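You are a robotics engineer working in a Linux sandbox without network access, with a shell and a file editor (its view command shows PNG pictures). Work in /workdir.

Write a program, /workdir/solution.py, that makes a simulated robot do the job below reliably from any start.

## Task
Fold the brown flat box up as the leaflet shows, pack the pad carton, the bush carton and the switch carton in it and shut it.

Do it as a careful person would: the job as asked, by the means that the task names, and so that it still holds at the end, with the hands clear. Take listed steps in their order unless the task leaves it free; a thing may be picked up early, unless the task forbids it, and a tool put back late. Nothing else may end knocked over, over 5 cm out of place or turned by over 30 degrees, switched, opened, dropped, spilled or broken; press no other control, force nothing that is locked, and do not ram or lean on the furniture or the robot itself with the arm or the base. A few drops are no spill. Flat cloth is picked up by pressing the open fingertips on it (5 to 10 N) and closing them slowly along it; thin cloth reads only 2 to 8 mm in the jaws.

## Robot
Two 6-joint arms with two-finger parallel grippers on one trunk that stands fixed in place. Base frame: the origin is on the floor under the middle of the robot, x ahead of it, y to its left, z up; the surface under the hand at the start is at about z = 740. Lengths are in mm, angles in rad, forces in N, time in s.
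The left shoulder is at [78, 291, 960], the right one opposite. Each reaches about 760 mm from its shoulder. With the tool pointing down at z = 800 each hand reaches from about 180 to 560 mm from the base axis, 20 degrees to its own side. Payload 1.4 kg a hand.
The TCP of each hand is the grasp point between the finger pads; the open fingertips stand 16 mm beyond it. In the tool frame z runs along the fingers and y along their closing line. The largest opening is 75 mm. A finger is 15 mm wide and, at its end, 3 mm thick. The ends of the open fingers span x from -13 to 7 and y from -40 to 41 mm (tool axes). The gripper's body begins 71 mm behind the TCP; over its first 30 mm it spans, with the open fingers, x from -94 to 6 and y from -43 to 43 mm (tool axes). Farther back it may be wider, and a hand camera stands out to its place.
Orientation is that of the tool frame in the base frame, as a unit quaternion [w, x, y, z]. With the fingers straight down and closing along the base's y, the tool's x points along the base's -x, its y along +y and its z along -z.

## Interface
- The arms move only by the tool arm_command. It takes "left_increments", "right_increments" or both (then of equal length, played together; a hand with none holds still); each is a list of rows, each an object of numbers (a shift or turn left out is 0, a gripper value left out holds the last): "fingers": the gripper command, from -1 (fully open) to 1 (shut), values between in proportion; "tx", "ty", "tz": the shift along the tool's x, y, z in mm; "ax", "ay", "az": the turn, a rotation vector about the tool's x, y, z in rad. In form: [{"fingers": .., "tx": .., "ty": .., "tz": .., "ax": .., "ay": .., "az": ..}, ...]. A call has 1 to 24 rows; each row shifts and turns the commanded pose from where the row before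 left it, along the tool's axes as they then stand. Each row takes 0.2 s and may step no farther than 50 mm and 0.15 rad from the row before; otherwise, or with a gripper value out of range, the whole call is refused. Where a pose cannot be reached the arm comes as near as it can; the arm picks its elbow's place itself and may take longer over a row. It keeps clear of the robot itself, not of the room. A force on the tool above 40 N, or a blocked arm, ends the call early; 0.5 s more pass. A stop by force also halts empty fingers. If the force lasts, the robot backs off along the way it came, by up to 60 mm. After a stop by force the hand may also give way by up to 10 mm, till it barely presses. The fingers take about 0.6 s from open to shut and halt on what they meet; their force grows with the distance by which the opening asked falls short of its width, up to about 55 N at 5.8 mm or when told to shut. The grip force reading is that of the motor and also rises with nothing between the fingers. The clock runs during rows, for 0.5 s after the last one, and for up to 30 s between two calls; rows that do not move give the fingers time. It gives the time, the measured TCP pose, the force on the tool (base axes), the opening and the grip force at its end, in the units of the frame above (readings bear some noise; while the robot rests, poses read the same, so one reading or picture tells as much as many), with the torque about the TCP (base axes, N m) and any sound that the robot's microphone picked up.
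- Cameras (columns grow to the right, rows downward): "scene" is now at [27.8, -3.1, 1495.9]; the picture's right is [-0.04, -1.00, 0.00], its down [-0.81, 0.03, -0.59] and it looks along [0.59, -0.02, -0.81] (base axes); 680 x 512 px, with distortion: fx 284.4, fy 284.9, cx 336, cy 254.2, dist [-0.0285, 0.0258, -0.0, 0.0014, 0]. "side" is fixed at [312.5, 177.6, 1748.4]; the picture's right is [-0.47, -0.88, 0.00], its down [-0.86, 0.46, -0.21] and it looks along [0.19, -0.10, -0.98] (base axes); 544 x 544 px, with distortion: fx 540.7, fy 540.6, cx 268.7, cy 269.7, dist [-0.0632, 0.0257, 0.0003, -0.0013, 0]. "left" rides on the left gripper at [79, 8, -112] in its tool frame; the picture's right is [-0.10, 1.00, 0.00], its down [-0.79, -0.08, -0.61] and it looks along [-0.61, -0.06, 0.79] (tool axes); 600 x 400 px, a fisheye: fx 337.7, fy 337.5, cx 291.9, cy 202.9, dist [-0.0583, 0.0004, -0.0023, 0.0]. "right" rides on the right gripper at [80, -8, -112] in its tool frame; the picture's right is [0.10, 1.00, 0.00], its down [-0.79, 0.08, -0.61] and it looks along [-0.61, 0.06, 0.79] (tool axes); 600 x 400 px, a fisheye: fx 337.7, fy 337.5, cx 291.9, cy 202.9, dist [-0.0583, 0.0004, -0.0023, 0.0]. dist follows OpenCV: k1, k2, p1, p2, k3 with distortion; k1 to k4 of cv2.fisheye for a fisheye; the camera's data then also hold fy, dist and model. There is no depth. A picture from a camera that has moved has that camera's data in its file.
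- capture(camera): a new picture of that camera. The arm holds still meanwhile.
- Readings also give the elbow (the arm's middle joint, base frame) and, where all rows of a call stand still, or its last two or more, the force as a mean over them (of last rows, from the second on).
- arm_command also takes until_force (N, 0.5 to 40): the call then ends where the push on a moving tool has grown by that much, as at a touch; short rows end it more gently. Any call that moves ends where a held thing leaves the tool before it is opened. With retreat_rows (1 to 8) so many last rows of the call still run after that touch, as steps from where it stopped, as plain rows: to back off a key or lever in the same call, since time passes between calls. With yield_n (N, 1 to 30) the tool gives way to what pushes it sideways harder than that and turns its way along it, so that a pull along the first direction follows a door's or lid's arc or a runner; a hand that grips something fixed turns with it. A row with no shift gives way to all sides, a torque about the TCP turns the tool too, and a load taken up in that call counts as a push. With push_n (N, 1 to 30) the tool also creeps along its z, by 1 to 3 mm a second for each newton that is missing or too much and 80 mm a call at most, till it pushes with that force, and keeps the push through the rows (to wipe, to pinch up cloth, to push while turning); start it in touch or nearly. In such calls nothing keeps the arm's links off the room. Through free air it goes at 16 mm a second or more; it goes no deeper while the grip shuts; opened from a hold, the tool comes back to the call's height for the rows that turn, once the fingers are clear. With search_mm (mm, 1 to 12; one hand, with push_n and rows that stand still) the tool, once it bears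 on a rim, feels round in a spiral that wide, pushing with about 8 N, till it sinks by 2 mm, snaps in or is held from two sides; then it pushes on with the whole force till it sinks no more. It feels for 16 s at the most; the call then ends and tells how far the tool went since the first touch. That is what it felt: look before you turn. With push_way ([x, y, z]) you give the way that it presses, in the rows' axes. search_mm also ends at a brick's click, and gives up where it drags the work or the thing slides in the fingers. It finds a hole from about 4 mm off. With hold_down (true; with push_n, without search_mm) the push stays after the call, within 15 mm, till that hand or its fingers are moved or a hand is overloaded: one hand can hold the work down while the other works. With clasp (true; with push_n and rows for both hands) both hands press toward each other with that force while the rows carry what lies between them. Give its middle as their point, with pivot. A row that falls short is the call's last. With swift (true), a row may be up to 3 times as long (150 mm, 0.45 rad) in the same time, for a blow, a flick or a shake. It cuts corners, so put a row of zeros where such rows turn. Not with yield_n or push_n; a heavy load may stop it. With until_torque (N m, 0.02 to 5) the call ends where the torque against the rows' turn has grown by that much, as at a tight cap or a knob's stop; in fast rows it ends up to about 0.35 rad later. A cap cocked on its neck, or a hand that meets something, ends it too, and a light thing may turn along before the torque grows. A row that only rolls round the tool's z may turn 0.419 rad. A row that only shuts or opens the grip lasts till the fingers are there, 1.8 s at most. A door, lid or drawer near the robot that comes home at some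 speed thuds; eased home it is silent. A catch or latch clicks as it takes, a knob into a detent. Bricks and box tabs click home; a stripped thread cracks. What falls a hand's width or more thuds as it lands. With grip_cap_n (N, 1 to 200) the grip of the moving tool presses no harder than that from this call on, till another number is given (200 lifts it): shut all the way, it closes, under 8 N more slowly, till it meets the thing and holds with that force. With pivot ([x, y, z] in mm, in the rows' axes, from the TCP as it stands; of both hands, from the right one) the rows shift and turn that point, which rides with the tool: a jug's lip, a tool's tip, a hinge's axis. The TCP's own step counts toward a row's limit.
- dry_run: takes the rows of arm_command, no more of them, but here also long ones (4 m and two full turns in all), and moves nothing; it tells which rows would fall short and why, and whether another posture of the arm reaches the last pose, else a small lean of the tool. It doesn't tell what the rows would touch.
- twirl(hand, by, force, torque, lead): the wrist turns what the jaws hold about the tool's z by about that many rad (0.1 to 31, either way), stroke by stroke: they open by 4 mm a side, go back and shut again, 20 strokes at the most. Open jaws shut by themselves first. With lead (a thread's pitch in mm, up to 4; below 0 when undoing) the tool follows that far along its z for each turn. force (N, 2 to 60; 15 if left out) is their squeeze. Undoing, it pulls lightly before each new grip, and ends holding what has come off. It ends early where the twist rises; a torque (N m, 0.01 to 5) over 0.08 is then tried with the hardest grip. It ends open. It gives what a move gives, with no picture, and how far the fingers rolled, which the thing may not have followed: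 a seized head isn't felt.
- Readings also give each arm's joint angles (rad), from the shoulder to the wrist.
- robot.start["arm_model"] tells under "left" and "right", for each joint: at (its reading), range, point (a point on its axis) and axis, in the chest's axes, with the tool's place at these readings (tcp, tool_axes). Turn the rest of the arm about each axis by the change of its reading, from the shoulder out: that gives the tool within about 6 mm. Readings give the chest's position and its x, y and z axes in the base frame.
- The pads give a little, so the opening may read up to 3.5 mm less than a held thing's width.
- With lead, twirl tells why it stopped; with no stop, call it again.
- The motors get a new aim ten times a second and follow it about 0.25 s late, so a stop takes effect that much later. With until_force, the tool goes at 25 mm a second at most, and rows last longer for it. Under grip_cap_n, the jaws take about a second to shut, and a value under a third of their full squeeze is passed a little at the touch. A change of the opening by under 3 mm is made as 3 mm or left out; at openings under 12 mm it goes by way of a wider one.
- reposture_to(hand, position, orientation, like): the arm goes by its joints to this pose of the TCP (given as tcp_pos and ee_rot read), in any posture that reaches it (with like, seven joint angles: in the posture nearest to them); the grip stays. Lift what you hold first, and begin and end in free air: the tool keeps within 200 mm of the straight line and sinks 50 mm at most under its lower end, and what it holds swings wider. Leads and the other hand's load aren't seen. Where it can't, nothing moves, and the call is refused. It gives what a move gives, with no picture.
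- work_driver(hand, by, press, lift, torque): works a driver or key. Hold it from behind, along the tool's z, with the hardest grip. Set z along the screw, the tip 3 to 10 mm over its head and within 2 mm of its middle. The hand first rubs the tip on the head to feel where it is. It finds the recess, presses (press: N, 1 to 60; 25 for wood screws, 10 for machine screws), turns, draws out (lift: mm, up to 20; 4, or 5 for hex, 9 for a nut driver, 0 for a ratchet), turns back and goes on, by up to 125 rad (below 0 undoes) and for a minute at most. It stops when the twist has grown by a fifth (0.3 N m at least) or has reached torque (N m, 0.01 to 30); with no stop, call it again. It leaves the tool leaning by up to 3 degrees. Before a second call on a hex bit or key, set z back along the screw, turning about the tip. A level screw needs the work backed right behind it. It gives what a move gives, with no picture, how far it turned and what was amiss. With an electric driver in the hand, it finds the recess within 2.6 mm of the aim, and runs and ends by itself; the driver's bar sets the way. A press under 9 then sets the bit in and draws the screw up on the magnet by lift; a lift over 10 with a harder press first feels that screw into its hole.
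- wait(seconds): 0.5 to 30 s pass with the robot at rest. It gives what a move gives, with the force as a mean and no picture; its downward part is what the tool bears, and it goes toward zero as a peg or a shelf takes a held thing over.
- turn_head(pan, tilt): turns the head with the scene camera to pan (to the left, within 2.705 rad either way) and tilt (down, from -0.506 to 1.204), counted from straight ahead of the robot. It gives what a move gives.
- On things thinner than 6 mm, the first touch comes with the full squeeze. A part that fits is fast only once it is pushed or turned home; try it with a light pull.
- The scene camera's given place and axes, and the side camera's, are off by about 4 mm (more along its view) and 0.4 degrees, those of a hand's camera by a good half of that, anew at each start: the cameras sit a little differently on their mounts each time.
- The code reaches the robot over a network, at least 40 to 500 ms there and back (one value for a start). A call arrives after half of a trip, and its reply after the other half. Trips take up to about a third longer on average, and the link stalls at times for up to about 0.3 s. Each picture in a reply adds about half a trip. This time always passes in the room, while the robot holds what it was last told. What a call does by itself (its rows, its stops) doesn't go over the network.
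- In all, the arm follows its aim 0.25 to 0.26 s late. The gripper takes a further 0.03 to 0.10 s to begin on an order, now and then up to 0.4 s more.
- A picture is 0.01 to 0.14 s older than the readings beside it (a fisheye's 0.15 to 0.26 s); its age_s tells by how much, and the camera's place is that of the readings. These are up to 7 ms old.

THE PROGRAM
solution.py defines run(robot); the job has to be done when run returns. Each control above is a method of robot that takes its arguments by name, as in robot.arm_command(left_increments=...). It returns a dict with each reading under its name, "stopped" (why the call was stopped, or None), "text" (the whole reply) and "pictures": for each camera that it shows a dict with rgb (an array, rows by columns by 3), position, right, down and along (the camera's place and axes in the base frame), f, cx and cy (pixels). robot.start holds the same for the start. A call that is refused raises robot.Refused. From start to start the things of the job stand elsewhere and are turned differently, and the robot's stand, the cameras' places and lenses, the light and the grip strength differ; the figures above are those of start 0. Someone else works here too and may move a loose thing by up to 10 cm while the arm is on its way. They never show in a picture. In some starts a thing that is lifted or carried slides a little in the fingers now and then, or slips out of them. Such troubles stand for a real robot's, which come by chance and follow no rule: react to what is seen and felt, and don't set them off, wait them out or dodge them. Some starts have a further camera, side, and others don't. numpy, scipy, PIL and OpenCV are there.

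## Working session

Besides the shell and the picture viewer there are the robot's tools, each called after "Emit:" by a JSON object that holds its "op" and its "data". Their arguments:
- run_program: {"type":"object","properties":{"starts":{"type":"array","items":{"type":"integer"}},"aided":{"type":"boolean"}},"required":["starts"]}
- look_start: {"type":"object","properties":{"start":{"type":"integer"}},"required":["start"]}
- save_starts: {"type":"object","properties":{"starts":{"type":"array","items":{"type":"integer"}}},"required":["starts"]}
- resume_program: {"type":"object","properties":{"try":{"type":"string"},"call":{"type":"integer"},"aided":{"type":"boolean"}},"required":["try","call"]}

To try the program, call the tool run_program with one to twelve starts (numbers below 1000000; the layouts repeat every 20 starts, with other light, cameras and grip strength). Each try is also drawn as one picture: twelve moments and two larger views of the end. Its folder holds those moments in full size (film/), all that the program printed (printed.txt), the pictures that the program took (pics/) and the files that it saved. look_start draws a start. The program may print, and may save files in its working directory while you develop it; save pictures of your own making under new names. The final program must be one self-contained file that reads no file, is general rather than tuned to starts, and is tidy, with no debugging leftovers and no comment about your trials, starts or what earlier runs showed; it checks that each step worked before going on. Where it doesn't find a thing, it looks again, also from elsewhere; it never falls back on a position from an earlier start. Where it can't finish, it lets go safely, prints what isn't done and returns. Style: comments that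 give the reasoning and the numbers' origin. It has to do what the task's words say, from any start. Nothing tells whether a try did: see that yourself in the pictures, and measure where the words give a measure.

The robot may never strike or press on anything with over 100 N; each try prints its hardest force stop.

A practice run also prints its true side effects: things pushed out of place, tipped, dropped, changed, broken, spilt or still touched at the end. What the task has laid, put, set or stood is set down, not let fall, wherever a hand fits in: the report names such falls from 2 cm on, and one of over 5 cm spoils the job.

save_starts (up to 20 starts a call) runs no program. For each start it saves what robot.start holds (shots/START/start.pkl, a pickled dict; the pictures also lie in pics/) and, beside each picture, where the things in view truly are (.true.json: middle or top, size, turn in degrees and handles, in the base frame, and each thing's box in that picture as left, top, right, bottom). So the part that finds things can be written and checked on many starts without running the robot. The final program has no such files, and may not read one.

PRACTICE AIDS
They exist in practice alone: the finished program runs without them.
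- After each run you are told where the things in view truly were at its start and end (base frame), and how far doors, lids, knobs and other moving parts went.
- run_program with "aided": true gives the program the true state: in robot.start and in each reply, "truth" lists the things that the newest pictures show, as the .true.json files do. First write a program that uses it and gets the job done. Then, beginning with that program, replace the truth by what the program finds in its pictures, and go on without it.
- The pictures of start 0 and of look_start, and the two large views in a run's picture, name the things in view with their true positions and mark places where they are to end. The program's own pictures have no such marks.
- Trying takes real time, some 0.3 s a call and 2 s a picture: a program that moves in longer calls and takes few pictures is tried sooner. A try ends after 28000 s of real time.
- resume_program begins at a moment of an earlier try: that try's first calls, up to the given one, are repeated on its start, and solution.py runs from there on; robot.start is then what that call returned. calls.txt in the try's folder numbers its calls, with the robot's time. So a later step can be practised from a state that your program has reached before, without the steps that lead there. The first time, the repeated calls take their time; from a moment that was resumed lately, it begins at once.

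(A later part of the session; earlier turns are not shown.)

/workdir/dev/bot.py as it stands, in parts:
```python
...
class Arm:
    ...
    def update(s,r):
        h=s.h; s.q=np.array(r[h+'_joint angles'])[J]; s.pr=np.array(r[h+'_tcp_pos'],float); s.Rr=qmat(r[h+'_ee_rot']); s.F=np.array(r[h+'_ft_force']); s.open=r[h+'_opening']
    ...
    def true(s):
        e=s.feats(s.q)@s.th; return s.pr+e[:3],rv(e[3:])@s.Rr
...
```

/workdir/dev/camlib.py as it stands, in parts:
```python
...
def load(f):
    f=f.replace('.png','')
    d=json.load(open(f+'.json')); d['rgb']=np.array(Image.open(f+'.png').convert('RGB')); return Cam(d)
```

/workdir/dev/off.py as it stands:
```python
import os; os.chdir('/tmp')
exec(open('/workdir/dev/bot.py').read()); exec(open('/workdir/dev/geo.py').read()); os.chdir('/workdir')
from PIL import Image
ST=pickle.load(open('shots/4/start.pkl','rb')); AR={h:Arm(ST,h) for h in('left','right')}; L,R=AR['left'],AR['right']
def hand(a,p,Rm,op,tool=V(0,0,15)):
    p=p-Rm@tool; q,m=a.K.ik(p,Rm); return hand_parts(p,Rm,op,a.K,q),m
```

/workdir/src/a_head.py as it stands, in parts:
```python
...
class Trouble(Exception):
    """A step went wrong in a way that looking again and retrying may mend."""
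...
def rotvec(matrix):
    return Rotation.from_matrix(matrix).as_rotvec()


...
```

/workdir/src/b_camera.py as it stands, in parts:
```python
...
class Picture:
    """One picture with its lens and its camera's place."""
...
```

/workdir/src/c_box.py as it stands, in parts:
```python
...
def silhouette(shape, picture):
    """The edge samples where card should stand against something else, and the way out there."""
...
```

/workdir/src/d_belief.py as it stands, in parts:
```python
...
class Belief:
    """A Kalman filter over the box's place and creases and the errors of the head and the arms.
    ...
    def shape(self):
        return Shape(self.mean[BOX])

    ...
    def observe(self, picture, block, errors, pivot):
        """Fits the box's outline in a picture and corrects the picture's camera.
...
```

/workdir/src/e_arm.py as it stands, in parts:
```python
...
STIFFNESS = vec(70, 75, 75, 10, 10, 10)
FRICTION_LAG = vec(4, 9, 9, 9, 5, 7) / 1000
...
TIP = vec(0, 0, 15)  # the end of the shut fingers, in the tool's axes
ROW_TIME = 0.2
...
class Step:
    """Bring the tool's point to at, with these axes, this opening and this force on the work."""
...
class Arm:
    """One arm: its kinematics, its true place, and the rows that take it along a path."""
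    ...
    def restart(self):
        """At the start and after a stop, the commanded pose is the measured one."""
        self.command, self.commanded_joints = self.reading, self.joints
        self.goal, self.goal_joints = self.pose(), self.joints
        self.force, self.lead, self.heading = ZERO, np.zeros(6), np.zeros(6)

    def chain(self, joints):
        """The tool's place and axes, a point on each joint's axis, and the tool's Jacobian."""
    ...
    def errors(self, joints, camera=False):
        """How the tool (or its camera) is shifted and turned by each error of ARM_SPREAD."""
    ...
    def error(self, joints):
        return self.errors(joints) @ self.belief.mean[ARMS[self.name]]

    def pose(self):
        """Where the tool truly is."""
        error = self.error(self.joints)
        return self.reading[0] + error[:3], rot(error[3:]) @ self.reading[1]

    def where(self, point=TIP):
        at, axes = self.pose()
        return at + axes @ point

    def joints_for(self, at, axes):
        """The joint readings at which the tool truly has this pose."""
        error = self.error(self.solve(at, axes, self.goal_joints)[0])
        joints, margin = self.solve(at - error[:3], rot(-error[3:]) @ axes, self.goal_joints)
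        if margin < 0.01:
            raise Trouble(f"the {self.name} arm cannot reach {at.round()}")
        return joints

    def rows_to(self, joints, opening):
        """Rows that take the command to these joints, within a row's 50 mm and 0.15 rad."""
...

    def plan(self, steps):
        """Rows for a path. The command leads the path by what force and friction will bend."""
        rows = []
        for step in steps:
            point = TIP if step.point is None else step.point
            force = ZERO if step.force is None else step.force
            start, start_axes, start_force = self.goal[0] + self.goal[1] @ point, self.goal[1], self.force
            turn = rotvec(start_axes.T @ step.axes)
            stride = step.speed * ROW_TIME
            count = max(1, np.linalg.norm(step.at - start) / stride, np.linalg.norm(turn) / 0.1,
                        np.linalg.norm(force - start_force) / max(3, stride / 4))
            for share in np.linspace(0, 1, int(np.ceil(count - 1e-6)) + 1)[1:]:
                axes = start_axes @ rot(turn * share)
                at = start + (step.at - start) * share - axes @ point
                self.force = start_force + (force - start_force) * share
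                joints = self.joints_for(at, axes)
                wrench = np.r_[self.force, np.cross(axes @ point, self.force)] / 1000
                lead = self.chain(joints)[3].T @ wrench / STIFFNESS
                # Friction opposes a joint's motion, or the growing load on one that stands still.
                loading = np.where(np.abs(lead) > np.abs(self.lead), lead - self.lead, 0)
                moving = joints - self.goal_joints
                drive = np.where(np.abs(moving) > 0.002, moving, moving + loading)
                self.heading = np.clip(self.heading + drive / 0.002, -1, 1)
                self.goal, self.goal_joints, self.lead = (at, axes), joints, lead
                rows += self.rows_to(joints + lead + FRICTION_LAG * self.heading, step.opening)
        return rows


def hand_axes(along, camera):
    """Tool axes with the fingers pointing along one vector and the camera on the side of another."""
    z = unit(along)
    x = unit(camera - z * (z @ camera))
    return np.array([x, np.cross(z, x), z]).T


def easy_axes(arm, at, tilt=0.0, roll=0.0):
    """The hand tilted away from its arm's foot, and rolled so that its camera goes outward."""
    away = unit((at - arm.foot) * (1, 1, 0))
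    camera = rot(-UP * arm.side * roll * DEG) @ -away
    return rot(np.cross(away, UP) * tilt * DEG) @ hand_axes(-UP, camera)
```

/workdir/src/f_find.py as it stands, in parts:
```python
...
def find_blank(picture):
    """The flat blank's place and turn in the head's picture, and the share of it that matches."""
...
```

View /workdir/start0/pics/000_scene.png

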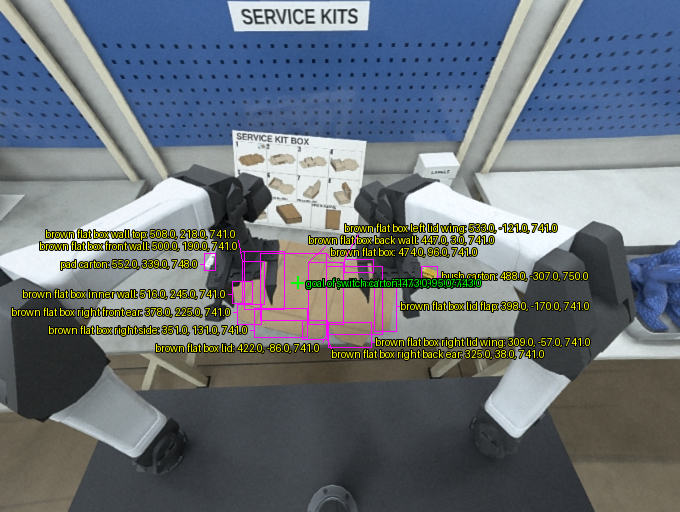

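View /workdir/start0/pics/000_side.png

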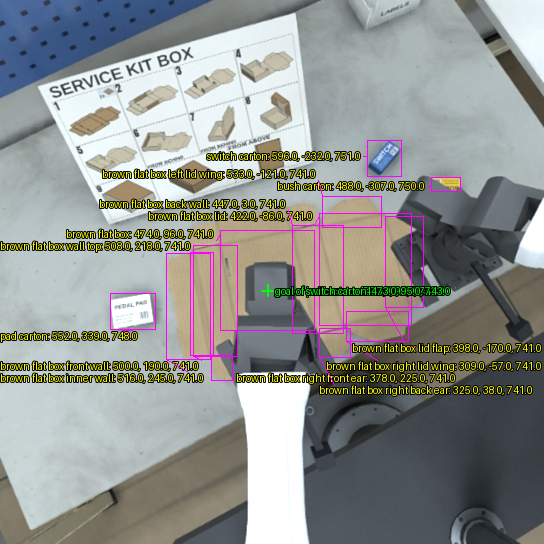

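```bash
cd /workdir; cat dev/bot.py | cut -c1-220 | sed -n 1,140p; echo ------; cat dev/bot2.py | cut -c1-220; echo -----; cat dev/e11.py | cut -c1-220
```

```text
import numpy as np, cv2, pickle
from scipy.spatial.transform import Rotation as Rot
np.set_printoptions(suppress=True,precision=1,linewidth=200)
def qmat(q): return Rot.from_quat([q[1],q[2],q[3],q[0]]).as_matrix()
def rv(v): return cv2.Rodrigues(np.asarray(v,float))[0]
def lg(R): return Rot.from_matrix(R).as_rotvec()
def Rz(a): return rv([0,0,a])
def unit(v):
    v=np.asarray(v,float); return v/np.linalg.norm(v)
def sk(v): return np.array([[0,-v[2],v[1]],[v[2],0,-v[0]],[-v[1],v[0],0]])
DOWN=np.diag([-1.,1,-1]); D2R=np.pi/180; UP=np.array([0,0,1.])
V=lambda *a:np.array(a,float)
_f=open('log.txt','w')
def LOG(*a): print(*a,file=_f,flush=True)
exec(open('/workdir/dev/kin.py').read())
def grav(K,q):
    p,R,pts,axs=K.chain(q)
    ms=[(1,(pts[1]+pts[2])/2,1.47),(2,(pts[2]+pts[3])/2,.98),(3,pts[4],.47),(4,pts[5],.4),(5,p+R@[-35,0,-100],.7)]
    t=np.zeros(6)
    for l,c,m in ms:
        t[:l+1]+=np.cross(c-pts[:l+1],[0,0,-9.81*m]).__mul__(axs[:l+1]).sum(1)/1000
    return t
class Arm:
    def __init__(s,start,h):
        s.h=h; s.K=Kin(start,h); s.th=np.zeros(28); s.update(start); s.cmd=(s.pr,s.Rr); s.goal=s.true(); s.qg=s.q
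    def update(s,r):
        h=s.h; s.q=np.array(r[h+'_joint angles'])[J]; s.pr=np.array(r[h+'_tcp_pos'],float); s.Rr=qmat(r[h+'_ee_rot']); s.F=np.array(r[h+'_ft_force']); s.open=r[h+'_opening']
    def feats(s,q,cam=0):
        p,R,Jq=s.K.jac(q); I=np.eye(3);Z=0*I
        return np.hstack([Jq,np.block([[R,Z],[Z,R]])*cam,(Jq*grav(s.K,q))[:,1:5],np.block([[I,-sk(p-s.K.pt[0])],[Z,I]]),Jq*(q-[0.7,.6,1.6,.9,1.57,0])])
    def true(s):
        e=s.feats(s.q)@s.th; return s.pr+e[:3],rv(e[3:])@s.Rr
    def pt(s,t): p,R=s.true(); return p+R@t
    def tocmd(s,p,R):
        q,m=s.K.ik(p,R,s.qg); e=s.feats(q)@s.th
        pc,Rc=p-e[:3],rv(-e[3:])@R
        s.qg,m=s.K.ik(pc,Rc,q)
        if m<0.01: raise RuntimeError(f'{s.h} unreachable {p} {R[:,2]*10} {s.qg*57.3} {m}')
        return pc,Rc
class Bot:
    def __init__(s,robot):
        s.r=robot; s.last=robot.start; s.A={h:Arm(robot.start,h) for h in('left','right')}; s.L=s.A['left']; s.R=s.A['right']; s.rec=[]
    def upd(s,r):
        s.last=r
        for a in s.A.values(): a.update(r)
    def rows(s,a,way,step,astep,tool):
        out=[]
        for w in way:
            p,R=np.array(w[0],float),w[1]; f=w[2] if len(w)>2 else None
            p0,R0=a.goal; p0=p0+R0@tool; om=lg(R0.T@R)
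            n=int(max(1,np.ceil(np.linalg.norm(p-p0)/step-1e-6),np.ceil(np.linalg.norm(om)/astep)))
            for i in range(1,n+1):
                Ri=R0@rv(om*i/n); pi=p0+(p-p0)*i/n-Ri@tool
                pc,Rc=a.tocmd(pi,Ri); t=a.cmd[1].T@(pc-a.cmd[0]); o=lg(a.cmd[1].T@Rc)
                d=dict(tx=t[0],ty=t[1],tz=t[2],ax=o[0],ay=o[1],az=o[2])
                if f is not None: d['fingers']=f
                out.append({k:float(v) for k,v in d.items()}); a.cmd=(pc,Rc); a.goal=(pi,Ri)
        return out
    def go(s,a,way,step=30,astep=.11,tool=V(0,0,0),tag='',**kw):
        rows=s.rows(a,way,step,astep,tool)
        for i in range(0,len(rows),24):
            s.upd(s.r.arm_command(**{a.h+'_increments':rows[i:i+24]},**kw))
            if s.last['stopped']: LOG('STOP',s.last['stopped']); s.L.resync(); s.R.resync(); break
        s.rec.append(dict(h=a.h,cmd=a.cmd,qg=a.qg,q=a.q,pr=a.pr,Rr=a.Rr,F=a.F,M=np.array(s.last[a.h+'_wrist_torque']),tag=tag))
        if tag is not None: LOG(tag,a.h[0],'at',a.pt(tool),'err',a.pt(tool)-way[-1][0],'F',a.F,'op',a.open,s.angles(),*[l for l in s.last['text'].split('\n') if 'sound' in l or 'short' in l])
    def angles(s):
        o=''
        for t in s.last.get('truth',[]):
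            n=t['name'].replace('brown flat box','').strip()
            if 'now' in t and abs(t['now'])>.4: o+=' %s=%.0f'%(''.join(w[0] for w in n.split()) if n!='lid' else 'lid',t['now'])
            if n=='': o=' box%s y%d t%d'%([int(v) for v in t['centre']],t['yaw'],t['tilt'])+o
        return o
    def snap(s,c):
        r=s.r.capture(camera=c); return r
def frame(z,y):
    z=unit(z); y=unit(y-z*(z@y)); return np.array([np.cross(y,z),y,z]).T
def nat(a,p,tilt=0,roll=0):
    return Rz(np.arctan2(p[1]-a.K.pt[0,1],p[0]-a.K.pt[0,0]))@rv([0,-tilt*D2R,0])@Rz(roll*D2R)@DOWN
------
exec(open('/workdir/dev/bot.py').read())
KP=V(70,75,75,10,10,10); DEAD=V(4,9,9,9,5,7)/1000
TIP=V(0,0,15); Z3=np.zeros(3)
class Arm2(Arm):
    def __init__(s,start,h):
        super().__init__(start,h); s.side=np.zeros(6); s.force=Z3; s.qd=s.q.copy(); s.bias=np.zeros(6); s.grip=-1; s.qc=s.q.copy(); s.tool=TIP
    def resync(s):
        s.cmd=(s.pr,s.Rr); s.goal=s.true(); s.qd=s.q.copy(); s.qc=s.q.copy(); s.force=Z3; s.lead=0
    def joints(s,p,R):
        q,m=s.K.ik(p,R,s.qd); e=s.feats(q)@s.th
        q,m=s.K.ik(p-e[:3],rv(-e[3:])@R,q)
        if m<0.02: raise RuntimeError(f'{s.h} unreachable {p} {R[:,2]*10} {q*57.3} {m}')
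        return q
    def row(s,q,f=None):
        pc,Rc=s.K.fk(q); t=s.cmd[1].T@(pc-s.cmd[0]); o=lg(s.cmd[1].T@Rc); s.cmd=(pc,Rc); s.qc=q
        d=dict(tx=t[0],ty=t[1],tz=t[2],ax=o[0],ay=o[1],az=o[2])
        if f is not None: d['fingers']=f
        return {k:float(v) for k,v in d.items()}
    def rows(s,q,f):
        pc,Rc=s.K.fk(q); n=int(max(np.linalg.norm(pc-s.cmd[0])/47,np.linalg.norm(lg(s.cmd[1].T@Rc))/.14))+1; q0=s.qc
        return [s.row(q0+(q-q0)*i/n,f) for i in range(1,n+1)]
    def plan(s,way,step,astep,tool):
        out=[]
        for w in way:
            p,R=np.array(w[0],float),w[1]; f=w[2] if len(w)>2 else None; F=np.array(w[3],float) if len(w)>3 else Z3
            p0,R0=s.goal; p0=p0+R0@tool; om=lg(R0.T@R); F0=s.force
            n=int(max(1,np.ceil(np.linalg.norm(p-p0)/step-1e-6),np.ceil(np.linalg.norm(om)/astep),np.ceil(np.linalg.norm(F-F0)/getattr(s,'fstep',3))))
            for i in range(1,n+1):
                Ri=R0@rv(om*i/n); pi=p0+(p-p0)*i/n-Ri@tool; Fi=F0+(F-F0)*i/n
                q=s.joints(pi,Ri); Jq=s.K.jac(q)[2]
                lead=Jq.T@np.r_[Fi,np.cross(Ri@tool,Fi)]/1000/KP
                d=q+lead-s.qd-getattr(s,'lead',0); s.side=np.clip(s.side+d/.002,-1,1)
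                s.qd,s.lead,s.goal,s.force=q,lead,(pi,Ri),Fi
                out+=s.rows(q+lead+DEAD*s.side+s.bias,f)
        return out
class Bot2(Bot):
    def __init__(s,robot):
        s.r=robot; s.last=robot.start; s.A={h:Arm2(robot.start,h) for h in('left','right')}; s.L=s.A['left']; s.R=s.A['right']; s.rec=[]
    def rows(s,a,way,step,astep,tool): return a.plan(way,step,astep,tool)
    def go(s,a,way,step=28,astep=.09,tool=TIP,tag='',**kw):
        a.tool=tool; super().go(a,way,step,astep,tool,tag,**kw)
    def settle(s,a,n=3,tol=1.2,tag=''):
        for i in range(n):
            e=a.qd-a.q; Jq=a.K.jac(a.q)[2]
            if np.linalg.norm((Jq@e)[:3]+np.cross((Jq@e)[3:],a.Rr@a.tool))<tol: break
            k=np.abs(e)>.0015; new=np.where(k,np.sign(e),a.side); same=new*a.side>0
            qc=np.where(k,np.where(same,a.qc+e,a.qd+DEAD*new),a.qc); a.side=new
            s.upd(s.r.arm_command(**{a.h+'_increments':[a.row(qc),{}]}))
            if tag is not None: LOG('  settle',a.pt(a.tool)-a.goal[0]-a.goal[1]@a.tool,(a.qd-a.q)*1000)
    def box(s):
        T={t['name']:t for t in s.last['truth']}; t=T['brown flat box']; return V(*t['centre'][:2],740),Rz(t['yaw']*D2R)
-----
exec(open('/workdir/dev/bot2.py').read())
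def run(robot):
    b=Bot2(robot); L,R=b.L,b.R
    for h,th in pickle.load(open('/workdir/dev/cal4.pkl','rb')).items(): b.A[h].th=th; b.A[h].goal=b.A[h].true()
    tb=V(295.1,-14.3,740); Rb=Rz(182.2*D2R); W=lambda x,y,z:tb+Rb@V(x,y,z)
    b.go(R,[([300,-420,950],DOWN)],tag=None); b.go(L,[([300,420,950],DOWN)],tag=None); b.snap('side')
    Rh=nat(R,W(-20,0,0),15,-100)
    b.go(R,[(W(-20,0,160),Rh,1),(W(-20,0,12),Rh)]); 
    b.go(R,[(W(-20,0,2),Rh),(W(-20,0,2),Rh,1,-16*UP)],step=5,tag='hold')
    ang=lambda n:[t['now'] for t in b.last['truth'] if t['name'].endswith(n)][0]
    hgt=lambda:ang('left side')*51*D2R
    for al,pitch,D,f,shut in ((15,-20,2,6,0),(15,-20,5,6,0),(15,-20,2,9,0),(4,-20,2,6,0),(-4,-20,2,6,0),(4,0,2,6,0),(4,0,5,6,0),(25,-30,2,6,0),(10,-10,2,6,0),(15,-20,2,6,1),(25,-30,2,6,1),(15,-20,2,4,0),(15,-20,0,6,0)):
        tb,Rb=b.box(); out=-Rb[:,0]; S=lambda r,z:W(-152.4-r,-35,z)
        T=V(-4*np.sign(pitch),-2.5 if shut else 15,15); g=1 if shut else .2
        Rs=frame(-out*np.sin(al*D2R)-UP*np.cos(al*D2R),out)@rv([0,pitch*D2R,0])
        b.go(L,[(S(10,50),Rs,g),(S(10,10),Rs)],tool=T,tag=None)
        b.go(L,[(S(8,0),Rs,g,-3*UP),(S(0,0),Rs,g,-D*UP-(f+D)*out)],tool=T,step=3,tag=None); s0='in %s F %s h%.1f |'%(L.pt(T)-S(0,0),L.F,hgt())
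        if f==9 or pitch==0: b.snap('left')
        L.fstep=30
        b.go(L,[(S(-2,12),Rs,g,-f*out+2.5*UP)],tool=T,step=40,tag=None); L.fstep=3
        o=['%.1f/%.1f %s'%(L.pt(T)[2]-740,hgt(),L.F)]
        for i in range(5):
            if hgt()<2: break
            b.upd(robot.wait(seconds=.5*2**i)); o.append('%.1f/%.1f'%(L.pt(T)[2]-740,hgt()))
        LOG(al,pitch,D,f,shut,s0,*o,tb[:2])
        b.go(L,[(S(10,40),Rs)],tool=T,tag=None)
        if hgt()>1:
            LOG('rest',hgt())
```

```bash
cd /workdir; cat runs/021_start4/log.txt | cut -c1-260; echo; cat runs/020_start4/log.txt | cut -c1-260 | tail -20; python3 -c "
import json
T=json.load(open('shots/4/pics/000_side.true.json'))
for t in T[:6]: print(t)
"; ls runs/021_start4 runs/021_start4/pics | head -30; head -12 runs/021_start4/calls.txt
```

```text
 r at [314.5 -14.  751.2] err [-0.6 -0.5 -0.8] F [0.2 0.6 1.2] op 0.0  box[295, -14, 741] y-178 t0
hold r at [313.1 -17.9 741.7] err [-2.  -4.4 -0.3] F [-1.3 -2.  20.6] op 0.0  box[295, -14, 741] y-178 t0
15 -20 2 6 0 in [-7.1  1.8  0.5] F [11.3 -0.7  6.1] h-0.0 | 8.0/5.9 [ 9.6 -0.3 -2.7] 8.0/6.1 8.1/6.1 8.2/6.2 12.7/0.4 [295. -14.]
15 -20 5 6 0 in [-10.2   1.6  -1.5] F [14.7 -0.8  6.7] h0.3 | 8.1/6.5 [ 6.1 -0.2 -3.2] 15.9/0.3 [295. -14.]
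15 -20 2 9 0 in [-8.9 -0.4  0.3] F [10.7  0.9  1.8] h0.1 | 8.7/6.9 [ 9.5 -1.4 -3.6] 8.7/7.0 8.9/7.1 9.0/7.4 9.1/7.7 9.9/8.3 [295. -14.]
4 -20 2 6 0 in [-6.7  0.2 -0.9] F [7.7 0.1 5.4] h0.0 | 10.7/0.9 [ 1.8 -0.6 -0.2] [294. -14.]
-4 -20 2 6 0 in [-3.1 -3.5  3. ] F [ 6.4 -0.4  6.1] h0.0 | 2.5/0.0 [ 3.  -0.1  5.1] [294. -14.]
4 0 2 6 0 in [-24.5 -11.4   2.1] F [4.6 3.2 9.1] h0.0 | 2.5/0.0 [ 4.7 -0.3  6. ] [294. -14.]
4 0 5 6 0 in [-31.8 -11.4   2. ] F [3.4 2.2 7.2] h0.0 | 2.1/0.0 [3.6 0.7 5.7] [294. -14.]
25 -30 2 6 0 in [-44.8 -11.   -2.3] F [11.1  2.3 15.8] h-0.0 | 0.8/0.0 [9.8 1.5 8.4] [294. -14.]
10 -10 2 6 0 in [-58.3 -14.1  -1.6] F [14.1  5.  12.1] h0.0 | 1.2/0.0 [14.4 -0.6  4.4] [294. -14.]
STOP stopped in row 7 (left hand): the force on the tool passed its limit at 40 N (the readings are from after the stop); the commanded pose is now the measured one
15 -20 2 6 1 in [-142.5  -15.7    5. ] F [1.  0.2 1. ] h0.2 | 17.2/0.2 [-6.1  1.4  0.9] [294. -14.]
25 -30 2 6 1 in [-23.1   1.6   5.1] F [2.6 2.  4.5] h-0.0 | 11.7/-0.0 [ 5.7 -1.3 -1.9] [292. -14.]
15 -20 2 4 0 in [-8.2 -0.8  0.5] F [ 8.  -0.1  5.1] h-0.0 | 4.1/2.0 [ 3.6 -0.2 -1.6] [280. -17.]
rest 1.0681415022205296
15 -20 0 6 0 in [-9.1 -0.7  0.6] F [ 6.7 -0.8  2. ] h1.0 | 7.8/6.7 [ 7.7  0.4 -2.1] 7.5/6.9 10.9/0.3 [277. -18.]

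0 F [-1.3 -0.3 -0.9] dq [  2.4  59.6  -0.8 110.1   0.3  -1.7] dp [-31.3   2.6 -37.7] 49 0.17 tip [41.9 -4.8 43.2]
13 F [-1.2  0.4  7.6] dq [  1.4  83.6  38.6 196.7   3.4  -7. ] dp [-80.   10.  -50.4] 95 0.32 tip [-0.1  0.7  2.7]
0 F [-1.6  1.1 -1.1] dq [  4.4  60.6  -4.8 115.1   0.3  -1.7] dp [-31.    1.6 -38.3] 49 0.17 tip [41.6 -3.9 43.8]
16 F [-0.4 -0.5  9.2] dq [  2.4  98.4  47.9 227.4   3.1  -6.2] dp [-96.5  11.1 -56.8] 113 0.38 tip [-1.5  2.2  2.4]
0 F [-0.1 -0.4 -1.3] dq [  4.4  52.6   4.2 113.1   0.3  -1.7] dp [-32.3   1.8 -37. ] 49 0.17 tip [42.9 -4.1 42.5]
19 F [-1.7 -0.1 14.7] dq [  4.4 111.3  53.2 276.    8.7  -7.4] dp [-113.    13.9  -61.1] 129 0.44 tip [-3.   1.9  1.1]
0 F [-0.7 -0.3 -1.2] dq [  2.4  50.6   8.2 108.1   0.3  -1.7] dp [-33.3   2.4 -36.9] 50 0.17 tip [43.8 -4.7 42.4]
22 F [ 1.  -0.4 15.1] dq [  2.4 118.1  67.5 314.7  12.3  -6.7] dp [-131.7   17.3  -64.5] 148 0.50 tip [-2.6  1.1  0.1]
case [480. 200. 740.] 45 -75 2
8 F [ 0.1 -0.1 -0.6] dq [ 19.8  78.5  38.3 105.9 -27.8  45.2] dp [-55.3   6.3 -53.9] 78 0.23 tip [1.  5.8 3.7]
10 F [-0.3  0.3  4.8] dq [ 19.8  87.5  44.9 138.3 -33.6  49.4] dp [-67.3  10.2 -61.9] 92 0.27 tip [0.1 5.4 2.6]
12 F [-0.1 -0.7  6.2] dq [ 19.8  94.4  49.5 176.7 -39.4  55.6] dp [-79.8  13.7 -69.4] 107 0.32 tip [-0.4  5.5  1.8]
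14 F [ 0.3 -1.1  6. ] dq [ 19.8 105.3  56.1 209.  -45.3  61.8] dp [-92.7  17.9 -76.7] 122 0.38 tip [-0.9  5.   1.4]
16 F [-2.1 -1.8 10.1] dq [ 19.8 113.2  62.8 243.4 -52.1  66. ] dp [-105.9   21.6  -82.7] 136 0.42 tip [-1.5  5.1  0.3]
18 F [-1.6 -1.6 12.1] dq [ 19.8 124.1  69.4 272.8 -57.9  72.2] dp [-118.4   25.2  -87.6] 149 0.47 tip [-3.   5.4 -1.2]
20 F [-2.  -2.1 13.3] dq [ 19.8 135.   78.  301.2 -65.7  77.3] dp [-132.5   29.4  -92.5] 164 0.52 tip [-3.1  5.2 -2. ]
22 F [-2.9 -1.6 16.9] dq [ 17.8 141.9  85.6 334.6 -73.5  83.5] dp [-146.    33.6  -96.7] 178 0.57 tip [-4.   5.1 -2.7]
24 F [-3.2 -1.7 19.7] dq [ 19.8 152.8  89.3 364.9 -79.3  89.7] dp [-159.2   37.2  -99.4] 191 0.62 tip [-5.4  5.7 -4.2]
26 F [-5.2 -2.1 23.8] dq [ 19.8 162.7  97.9 396.3 -87.1  95.9] dp [-173.7   41.3 -102.5] 206 0.66 tip [-5.5  5.7 -4.6]
STOP stopped in row 1 (left hand): the arm was blocked (hand on something outside); the commanded pose is now the measured one
runs/021_start4:
calls.txt
film
film.png
log.txt
pics
printed.txt
solution.py

runs/021_start4/pics:
000_left.json
000_left.png
000_right.json
000_right.png
000_scene.json
000_scene.png
000_side.json
000_side.png
004_side.json
004_side.png
028_left.json
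028_left.png
052_left.json
052_left.png
057_left.json
057_left.png
1 2.5 s arm_command
2 5.8 s arm_command
3 6.1 s capture
4 11.3 s arm_command
5 13.8 s arm_command
6 18.6 s arm_command
7 20.9 s arm_command
8 22.1 s arm_command
9 23.4 s wait
10 25.1 s wait
11 28.0 s wait
12 32.8 s waitTraceback (most recent call last):
  File "<string>", line 4, in <module>
    for t in T[:6]: print(t)
             ~^^^^
KeyError: slice(None, 6, None)
```

```bash
cd /workdir; python3 -c "
import json,glob
T=json.load(open('shots/4/pics/000_side.true.json')); print(T.keys()); 
k=[k for k in T if isinstance(T[k],list)][0]
for t in T[k][:3]: print(t)
for s in range(20):
    D={}
    for f in glob.glob(f'shots/{s}/pics/*.true.json'):
        for t in json.load(open(f))[k]: D[t['name']]=t
    print(s,'; '.join(f\"{n[:9]} {[int(v) for v in t['centre'][:2]]} {t.get('yaw')}\" for n,t in D.items() if not n.startswith('brown flat box ') and 'centre' in t and not n.startswith('goal')))
"
```

```text
dict_keys(['time_s', 'things'])
{'name': 'brown flat box', 'centre': [295.0, -14.0, 741.0], 'size': [203.0, 143.0, 3.0], 'yaw': -178.0, 'tilt': 0, 'foot_top_z': [740.0, 743.0], 'box': [186, 221, 271, 309]}
{'name': 'pad carton', 'centre': [271.0, 326.0, 748.0], 'size': [74.0, 54.0, 17.0], 'yaw': 116.0, 'tilt': 0, 'foot_top_z': [740.0, 757.0], 'box': [134, 331, 147, 343]}
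{'name': 'brown flat box inside', 'top': [295.0, -16.0, 743.0], 'size': [176.0, 106.0], 'yaw': -178.0}
0 brown fla [474, 96] 164.0; pad carto [552, 339] -108.0; bush cart [488, -307] 61.0; switch ca [596, -232] -68.0
1 brown fla [453, 179] 145.0; pad carto [451, 482] 143.0; bush cart [496, -338] -166.0; switch ca [561, -79] -78.0
2 brown fla [313, 218] 166.0; pad carto [426, 457] -38.0; bush cart [225, -283] -134.0; switch ca [516, 20] 22.0
3 brown fla [371, -137] 152.0; pad carto [528, 155] -164.0; bush cart [579, -421] -161.0; switch ca [492, -386] 1.0
4 brown fla [295, -14] -178.0; pad carto [271, 326] 116.0; bush cart [503, -250] -6.0; switch ca [396, -402] 65.0
5 brown fla [336, -81] 167.0; pad carto [535, 195] -36.0; bush cart [541, -308] -63.0; switch ca [542, -86] -76.0
6 brown fla [304, -101] 169.0; pad carto [392, 236] -143.0; bush cart [342, -546] 17.0; switch ca [469, -445] 177.0
7 brown fla [361, 99] 149.0; pad carto [445, 377] -62.0; bush cart [536, -180] 156.0; switch ca [427, -210] -123.0
8 brown fla [375, -43] 166.0; pad carto [607, 274] -127.0; bush cart [419, -402] -11.0; switch ca [446, -513] 72.0
9 brown fla [355, 121] -165.0; pad carto [384, 497] -124.0; bush cart [355, -316] -28.0; switch ca [445, -251] 69.0
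10 brown fla [443, 50] 158.0; pad carto [398, 358] 176.0; bush cart [504, -366] -2.0; switch ca [586, -403] 154.0
11 brown fla [356, 7] 39.0; pad carto [311, 376] 164.0; bush cart [397, -226] -14.0; switch ca [510, -332] 177.0
12 brown fla [466, -64] 13.0; pad carto [497, 339] -63.0; bush cart [436, -369] 81.0; switch ca [304, -413] -15.0
13 brown fla [374, 34] 172.0; pad carto [377, 341] -11.0; bush cart [601, -307] 54.0; switch ca [410, -372] -56.0
14 brown fla [358, 51] 147.0; pad carto [500, 396] -151.0; bush cart [432, -231] -146.0; switch ca [329, -381] -82.0
15 brown fla [280, 196] -157.0; pad carto [398, 462] 147.0; bush cart [590, -127] 112.0; switch ca [402, -322] 45.0
16 brown fla [334, 114] 157.0; pad carto [342, 449] 66.0; bush cart [304, -281] 62.0; switch ca [577, -292] -164.0
17 brown fla [281, 56] -171.0; pad carto [383, 301] -157.0; bush cart [359, -429] -148.0; switch ca [453, -268] 19.0
18 brown fla [399, -122] -163.0; pad carto [372, 364] 118.0; bush cart [519, -498] -134.0; switch ca [660, -454] 147.0
19 brown fla [362, 166] 152.0; pad carto [419, 461] -111.0; bush cart [380, -187] 165.0; switch ca [464, -70] -70.0
```

```bash
cd /workdir; cat dev/t.py | cut -c1-200; ls pics | head -30
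```

```text
exec(open('/workdir/dev/off.py').read())
D=pickle.load(open('runs/011_start0/dry.pkl','rb'))
H=[(hand(L,p,Rm,75,V(0,0,0))[0],t) for p,Rm,t in D if 'body' in t or 'every' in t]
for cam in (1,0):
  PT=[(np.vstack([h.pts@R.T+p for h,p,R in A if cam or h.name not in('cam','stalk')]),'body' in t) for A,t in H]
  res=[]
  for xe in range(140,175,5):
    for z1 in range(820,880,5):
      for z0 in range(z1-60,z1,10):
        g=np.array([np.linalg.norm(np.maximum(np.stack([P[:,0]-xe,np.maximum(P[:,2]-z1,z0-P[:,2])]),0),axis=0).min() for P,b in PT]); bad=np.array([b for P,b in PT])
        e=min(((np.maximum(g[bad]-m,0)).sum()+np.maximum(m-g[~bad],0).sum(),m) for m in range(2,30,2)); res.append((round(e[0],1),e[1],xe,z0,z1))
  print(cam,sorted(res)[:6])
leaf0.png
m.png
m2.png
ortho.png
rect.png
scenes0.png
scenes1.png
```

View /workdir/pics/m.png

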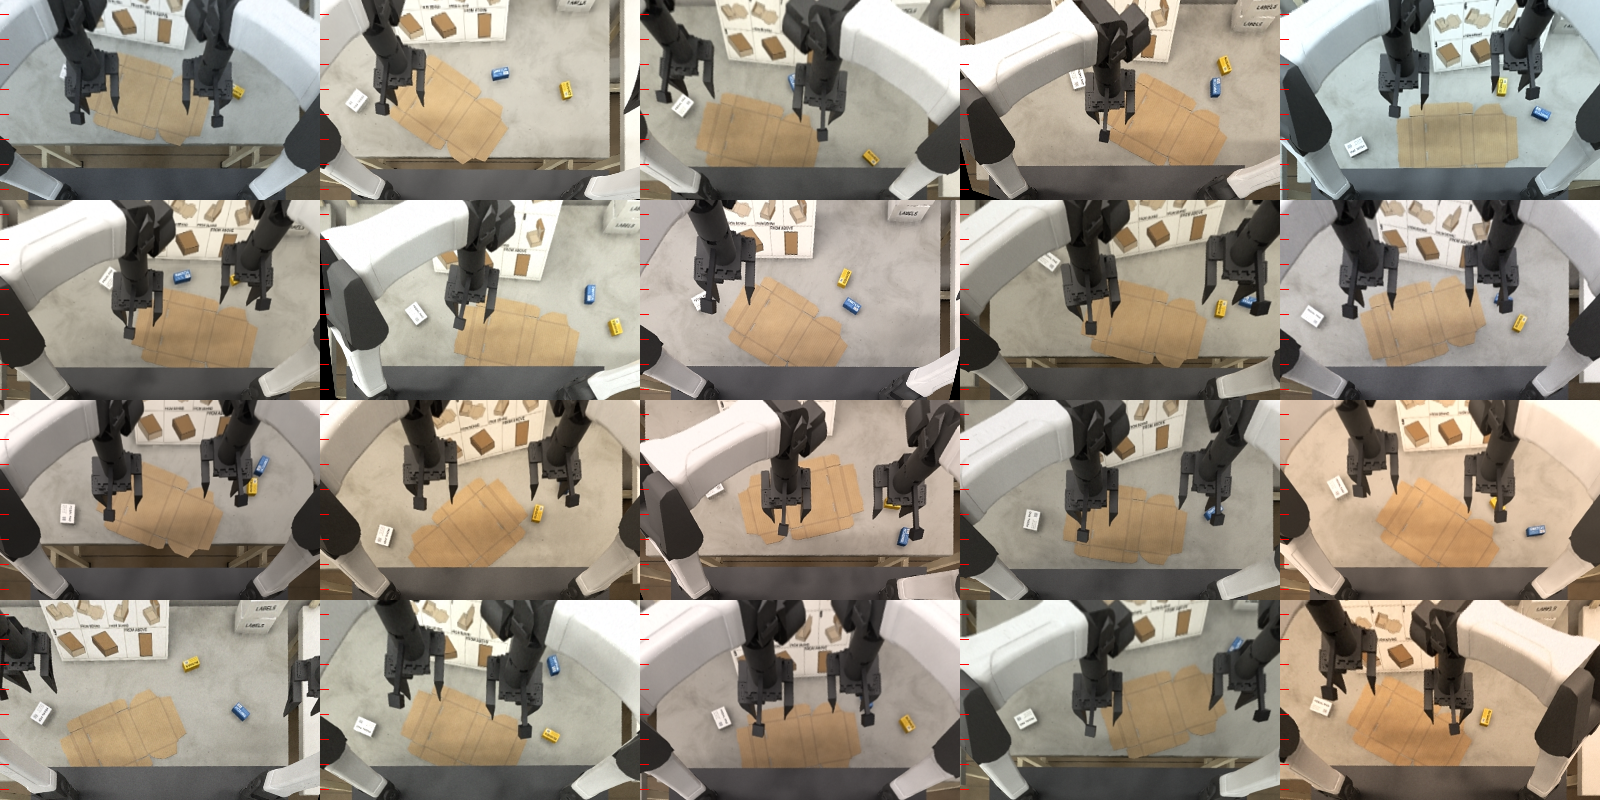

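```bash
cd /workdir; python3 - <<'E'
s=open('src/e_arm.py').read()
s=s.replace('''        self.goal, self.goal_joints = self.pose(), self.joints
        self.force, self.lead, self.heading = ZERO, np.zeros(6), np.zeros(6)
''','''        self.goal_joints = self.joints
        self.force, self.lead, self.heading = ZERO, np.zeros(6), np.zeros(6)
''')
s=s.replace('''    def where(self, point=TIP):
''','''    def goal(self):
        """Where the tool should truly be by now."""
        (at, axes), error = self.chain(self.goal_joints)[:2], self.error(self.goal_joints)
        return at + error[:3], rot(error[3:]) @ axes

    def where(self, point=TIP):
''')
i=s.index('    def plan(self'); j=s.index('def hand_axes')
s=s[:i]+'''    def plan(self, step):
        """Rows for one step. The command leads the path by what force and friction will bend."""
        point = TIP if step.point is None else step.point
        force = ZERO if step.force is None else step.force
        start, start_axes = self.goal()
        start, start_force = start + start_axes @ point, self.force
        turn = rotvec(start_axes.T @ step.axes)
        stride = step.speed * ROW_TIME
        count = max(1, np.linalg.norm(step.at - start) / stride, np.linalg.norm(turn) / 0.1,
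                    np.linalg.norm(force - start_force) / max(2, stride / 4))
        rows = []
        for share in np.linspace(0, 1, int(np.ceil(count - 0.05)) + 1)[1:]:
            axes = start_axes @ rot(turn * share)
            joints = self.joints_for(start + (step.at - start) * share - axes @ point, axes)
            self.force = start_force + (force - start_force) * share
            wrench = np.r_[self.force, np.cross(axes @ point, self.force)] / 1000
            lead = self.chain(joints)[3].T @ wrench / STIFFNESS
            # Friction opposes a joint's motion, or the growing load on one that stands still.
            loading = np.where(np.abs(lead) > np.abs(self.lead), lead - self.lead, 0)
            moving = joints - self.goal_joints
            drive = np.where(np.abs(moving) > 0.002, moving, moving + loading)
            self.heading = np.clip(self.heading + drive / 0.002, -1, 1)
            self.goal_joints, self.lead = joints, lead
            rows += self.rows_to(joints + lead + FRICTION_LAG * self.heading, step.opening)
        return rows


'''+s[j:]
open('src/e_arm.py','w').write(s)
E
cat > src/g_cell.py <<'E'


# ---------------------------------------------------------------- the robot as a whole

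class Cell:
    """The robot's controls, with both arms and the belief kept up to date."""

    def __init__(self, robot):
        self.robot, self.belief = robot, Belief()
        self.left, self.right = (Arm(robot.start, name, self.belief) for name in ("left", "right"))
        self.arms = (self.left, self.right)
        self.heard = ""

    def other(self, arm):
        return self.right if arm is self.left else self.left

    def read(self, reply):
        for arm in self.arms:
            arm.read(reply)
        self.heard += reply["text"]

    def move(self, paths, **options):
        """Takes each arm along its steps, two arms step for step together."""
        before = [dict(vars(arm)) for arm in paths]
        rows = {arm: [] for arm in paths}
        try:
            for steps in zip(*paths.values()):
                for arm, step in zip(paths, steps):
                    rows[arm] += arm.plan(step)
                length = max(map(len, rows.values()))
                for some in rows.values():
                    some += [{}] * (length - len(some))
        except Trouble:
            for arm, state in zip(paths, before):
                vars(arm).update(state)
            raise
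        for first in range(0, length, 24):
            chunk = {arm.name + "_increments": rows[arm][first:first + 24] for arm in paths}
            reply = self.robot.arm_command(**chunk, **options)
            self.read(reply)
            if reply["stopped"]:
                for arm in self.arms:
                    arm.restart()
                raise Trouble(reply["stopped"])
            if "out of reach" in reply["text"]:
                raise Trouble(reply["text"])

    def go(self, arm, *steps, **options):
        self.move({arm: steps}, **options)

    def pause(self, seconds=0.5):
        self.read(self.robot.wait(seconds=seconds))

    def picture(self, camera):
        reply = self.robot.capture(camera=camera)
        self.read(reply)
        return Picture(reply["pictures"][camera])

    def look(self, arm=None):
        """A picture from the head or a hand, fitted to the box. Gives it, corrected, and the fit."""
        if arm is None:
            picture = self.picture("scene")
            view = HEAD, np.kron(np.eye(2), picture.axes), picture.position
        else:
            picture = self.picture(arm.name)
            view = ARMS[arm.name], arm.errors(arm.joints, camera=True), arm.reading[0]
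        return picture, self.belief.observe(picture, *view)
E
cat > dev/h.py <<'E'
# dev harness: logging, truth, checkpoints
import glob, pickle, json, sys, time, os
for _f in sorted(glob.glob('/workdir/src/*.py')): exec(compile(open(_f).read(),_f,'exec'))
np.set_printoptions(suppress=True,precision=1,linewidth=200)
_log=open('log.txt','w')
def LOG(*a): print(*a,file=_log,flush=True)
SHORT={'front wall':'front','wall top':'top','inner wall':'inner','back wall':'back','lid':'lid','lid flap':'flap','right side':('side',1),'left side':('side',-1),'right lid wing':('wing',1),'left lid wing':('wing',-1),
 'right back ear':('ear',1,1),'right front ear':('ear',1,-1),'left back ear':('ear',-1,1),'left front ear':('ear',-1,-1)}
def nm(k): return k if isinstance(k,str) else k[0][0]+''.join('+-'[s<0] for s in k[1:])
class Spy:
    def __init__(s,r): s.r=r; s.start=r.start; s.Refused=r.Refused; s.n=0; s.last=r.start; s.T={}; s.note(r.start)
    def note(s,rep):
        s.last=rep
        for t in rep.get('truth',[]): s.T[t['name']]=t
        s.fresh={t['name'] for t in rep.get('truth',[])}
    def __getattr__(s,k):
        f=getattr(s.r,k)
        def g(**kw):
            s.n+=1; rep=f(**kw)
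            if k!='dry_run':
                s.note(rep)
                for l in rep['text'].split('\n'):
                    if any(w in l for w in('sound','short','stopped','reach')): LOG('   !',s.n,l[:200])
            return rep
        return g
    def angles(s): return {k:s.T['brown flat box '+n].get('now',0) for n,k in SHORT.items() if 'brown flat box '+n in s.fresh}
    def box(s):
        t=s.T.get('brown flat box'); return None if t is None else vec(*t['centre'][:2],t['yaw'])
    def say(s):
        t=s.T.get('brown flat box',{})
        return ('#%d '%s.n)+('box %s %s t%s '%([int(v) for v in t['centre']],t['yaw'],t['tilt']) if t else '')+' '.join('%s=%.0f'%(nm(k),v) for k,v in s.angles().items() if abs(v)>.6)
def plain(o): return {k:v for k,v in vars(o).items() if not isinstance(v,(Belief,Arm,Spy,Cell)) and k not in('arms','robot') and not callable(v)}
def checkpoint(c,name):
    d=dict(n=c.robot.n,cell=plain(c),refs={k:v.name for k,v in vars(c).items() if isinstance(v,Arm)},belief=plain(c.belief),left=plain(c.left),right=plain(c.right))
    pickle.dump(d,open(name+'.pkl','wb')); LOG('CHECKPOINT',name,'call',c.robot.n,'t',c.robot.last.get('t'))
def restore(robot,path,cls=None):
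    d=pickle.load(open('/workdir/runs/'+path+'.pkl','rb')); c=object.__new__(cls or Cell); vars(c).update(d['cell']); c.robot=robot; robot.n=d['n']
    c.belief=Belief(); vars(c.belief).update(d['belief'])
    for h in('left','right'):
        a=object.__new__(Arm); vars(a).update(d[h]); a.belief=c.belief; setattr(c,h,a)
    c.arms=(c.left,c.right)
    for k,v in d['refs'].items(): setattr(c,k,getattr(c,v))
    return c
def overlay(pic,shape):
    im=pic.rgb.copy()
    for u in silhouette(shape,pic)[2]:
        if np.abs(u).max()<2000: cv2.circle(im,(int(round(u[0])),int(round(u[1]))),1,(255,0,0),-1)
    return im
def save(name,im): cv2.imwrite(name+'.png',im[...,::-1])
E
cat > dev/x1.py <<'E'
exec(open('/workdir/dev/h.py').read())
def run(robot):
    robot=Spy(robot); c=Cell(robot); b=c.belief
    DOWN=hand_axes(-UP,vec(-1,0,0))
    c.move({a:[Step(vec(300,420*a.side,950),DOWN,opening=75,speed=230)] for a in c.arms})
    pic=c.picture('scene'); place,score=find_blank(pic); b.mean[:3]=place
    LOG(place,score,b.observe(pic,HEAD,np.kron(np.eye(2),pic.axes),pic.position),b.mean[:2],b.mean[2]/DEG,robot.say())
    for a in c.arms:
        for (x,y,z),tilt,roll in (((260,130,880),0,0),((330,170,830),15,80),((400,40,820),20,-30),((300,-60,830),20,-90),((430,110,800),0,90),((300,60,790),10,30),((380,200,800),-10,0)):
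            at=vec(x,y*a.side,z)+vec(0,b.mean[1],0)*.5
            try: c.go(a,Step(at,easy_axes(a,at,tilt,roll),speed=230))
            except Trouble as e: LOG(e); continue
            before=a.where(); t0=time.process_time(); pic,fit=c.look(a)
            LOG(a.name,at,'off',before-at,'corr',a.where()-before,fit,'box',b.mean[:2],round(b.mean[2]/DEG,1),'cpu %.2f'%(time.process_time()-t0))
            save('o%03d'%robot.n,overlay(pic,b.shape()))
        c.go(a,Step(vec(300,420*a.side,950),DOWN,speed=230))
    checkpoint(c,'cal')
E
echo "exec(open('/workdir/dev/x1.py').read())" > solution.py
```

```text
(no output)
```

Emit:
{"op": "run_program", "data": {"starts": [13], "aided": true}}

```text
start 13: the program crashed; ended at 2 s after 2 calls; force stops 0; side effects: none; picture: runs/022_start13/film.png
truly, at the start (base frame, mm): brown flat box middle [374.0, 34.0, 741.0], turned 172.0 degrees; pad carton middle [377.0, 341.0, 748.0], turned -11.0 degrees; brown flat box inside top [374.0, 32.0, 743.0], turned 172.0 degrees; bush carton middle [601.0, -307.0, 750.0], turned 54.0 degrees; switch carton middle [410.0, -372.0, 751.0], turned -56.0 degrees; brown flat box lid flap middle [335.0, -240.0, 741.0], turned to 0.0 degrees (shut 90.0, open 0.0); brown flat box lid middle [348.0, -153.0, 741.0], turned to -0.0 degrees (shut 90.0, open 0.0); brown flat box right side middle [248.0, 52.0, 741.0], turned to 0.0 degrees (shut 90.0, open 0.0); brown flat box right lid wing middle [232.0, -140.0, 741.0], turned to 0.0 degrees (shut 90.0, open 0.0); brown flat box right front ear middle [262.0, 148.0, 741.0], turned to -0.0 degrees (shut 90.0, open 0.0); brown flat box left lid wing middle [462.0, -173.0, 741.0], turned to 0.0 degrees (shut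 90.0, open 0.0); brown flat box right back ear middle [235.0, -44.0, 741.0], turned to 0.0 degrees (shut 90.0, open 0.0); brown flat box back wall middle [360.0, -62.0, 741.0], turned to -0.0 degrees (shut 90.0, open 0.0); brown flat box front wall middle [388.0, 130.0, 741.0], turned to -0.0 degrees (shut 90.0, open 0.0); brown flat box wall top middle [392.0, 159.0, 741.0], turned to -0.0 degrees (shut 90.0, open 0.0); brown flat box inner wall middle [396.0, 187.0, 741.0], turned to -0.0 degrees (shut 90.0, open 0.0)
truly, at the end (base frame, mm): brown flat box middle [374.0, 34.0, 741.0], turned 172.0 degrees; pad carton middle [377.0, 341.0, 748.0], turned -11.0 degrees; brown flat box inside top [374.0, 32.0, 743.0], turned 172.0 degrees; bush carton middle [601.0, -307.0, 750.0], turned 54.0 degrees; switch carton middle [410.0, -372.0, 751.0], turned -56.0 degrees; brown flat box lid flap middle [335.0, -240.0, 741.0], turned to 0.0 degrees (shut 90.0, open 0.0); brown flat box inner wall middle [396.0, 187.0, 741.0], turned to -0.0 degrees (shut 90.0, open 0.0); brown flat box right front ear middle [262.0, 148.0, 741.0], turned to -0.0 degrees (shut 90.0, open 0.0); brown flat box wall top middle [392.0, 159.0, 741.0], turned to -0.0 degrees (shut 90.0, open 0.0); brown flat box lid middle [348.0, -153.0, 741.0], turned to -0.0 degrees (shut 90.0, open 0.0); brown flat box right lid wing middle [232.0, -140.0, 741.0], turned to 0.0 degrees (shut 90.0, open 0.0); brown flat box front wall middle [388.0, 130.0, 741.0], turned to -0.0 degrees (shut 90.0, open 0.0); brown flat box left lid wing middle [462.0, -173.0, 741.0], turned to 0.0 degrees (shut 90.0, open 0.0); brown flat box back wall middle [360.0, -62.0, 741.0], turned to -0.0 degrees (shut 90.0,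 open 0.0); brown flat box right side middle [248.0, 52.0, 741.0], turned to 0.0 degrees (shut 90.0, open 0.0); brown flat box left front ear middle [513.0, 113.0, 741.0], turned to -0.0 degrees (shut 90.0, open 0.0)
truly, parts that move: brown flat box lid flap turns from 90 (shut) to 0 (open) degrees: 0 at the start, 0 to 0 on the way, 0 at the end; brown flat box lid turns from 90 (shut) to 0 (open) degrees: -0 at the start, -0 to -0 on the way, -0 at the end; brown flat box right side turns from 90 (shut) to 0 (open) degrees: 0 at the start, 0 to 0 on the way, 0 at the end; brown flat box right lid wing turns from 90 (shut) to 0 (open) degrees: 0 at the start, 0 to 0 on the way, 0 at the end; brown flat box right front ear turns from 90 (shut) to 0 (open) degrees: -0 at the start, -0 to -0 on the way, -0 at the end; brown flat box left lid wing turns from 90 (shut) to 0 (open) degrees: 0 at the start, 0 to 0 on the way, 0 at the end; brown flat box right back ear turns from 90 (shut) to 0 (open) degrees: 0 at the start, 0 to 0 on the way, 0 at the end; brown flat box back wall turns from 90 (shut) to 0 (open) degrees: -0 at the start, -0 to -0 on the way, -0 at the end
Traceback (most recent call last):
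  File "<string>", line 6, in run
  File "/workdir/src/g_cell.py", line 56, in picture
    self.read(reply)
    ~~~~~~~~~^^^^^^^
  File "/workdir/src/g_cell.py", line 19, in read
    arm.read(reply)
    ~~~~~~~~^^^^^^^
  File "/workdir/src/e_arm.py", line 41, in read
    self.joints = np.array(reply[self.name + "_joint angles"])[JOINTS]
                           ~~~~~^^^^^^^^^^^^^^^^^^^^^^^^^^^^^
KeyError: 'left_joint angles'
```

```bash
cd /workdir; python3 - <<'E'
s=open('src/g_cell.py').read()
s=s.replace('''        reply = self.robot.capture(camera=camera)
        self.read(reply)
        return Picture(reply["pictures"][camera])
''','''        return Picture(self.robot.capture(camera=camera)["pictures"][camera])
''')
open('src/g_cell.py','w').write(s)
E
cat > dev/fake.py <<'E'
# offline stand-in for the robot: ideal kinematics, no pictures; catches crashes before a real run
import pickle,sys,os
os.makedirs('/tmp/fk',exist_ok=True)
E
cat runs/022_start13/log.txt
```

```text
(no output)
```

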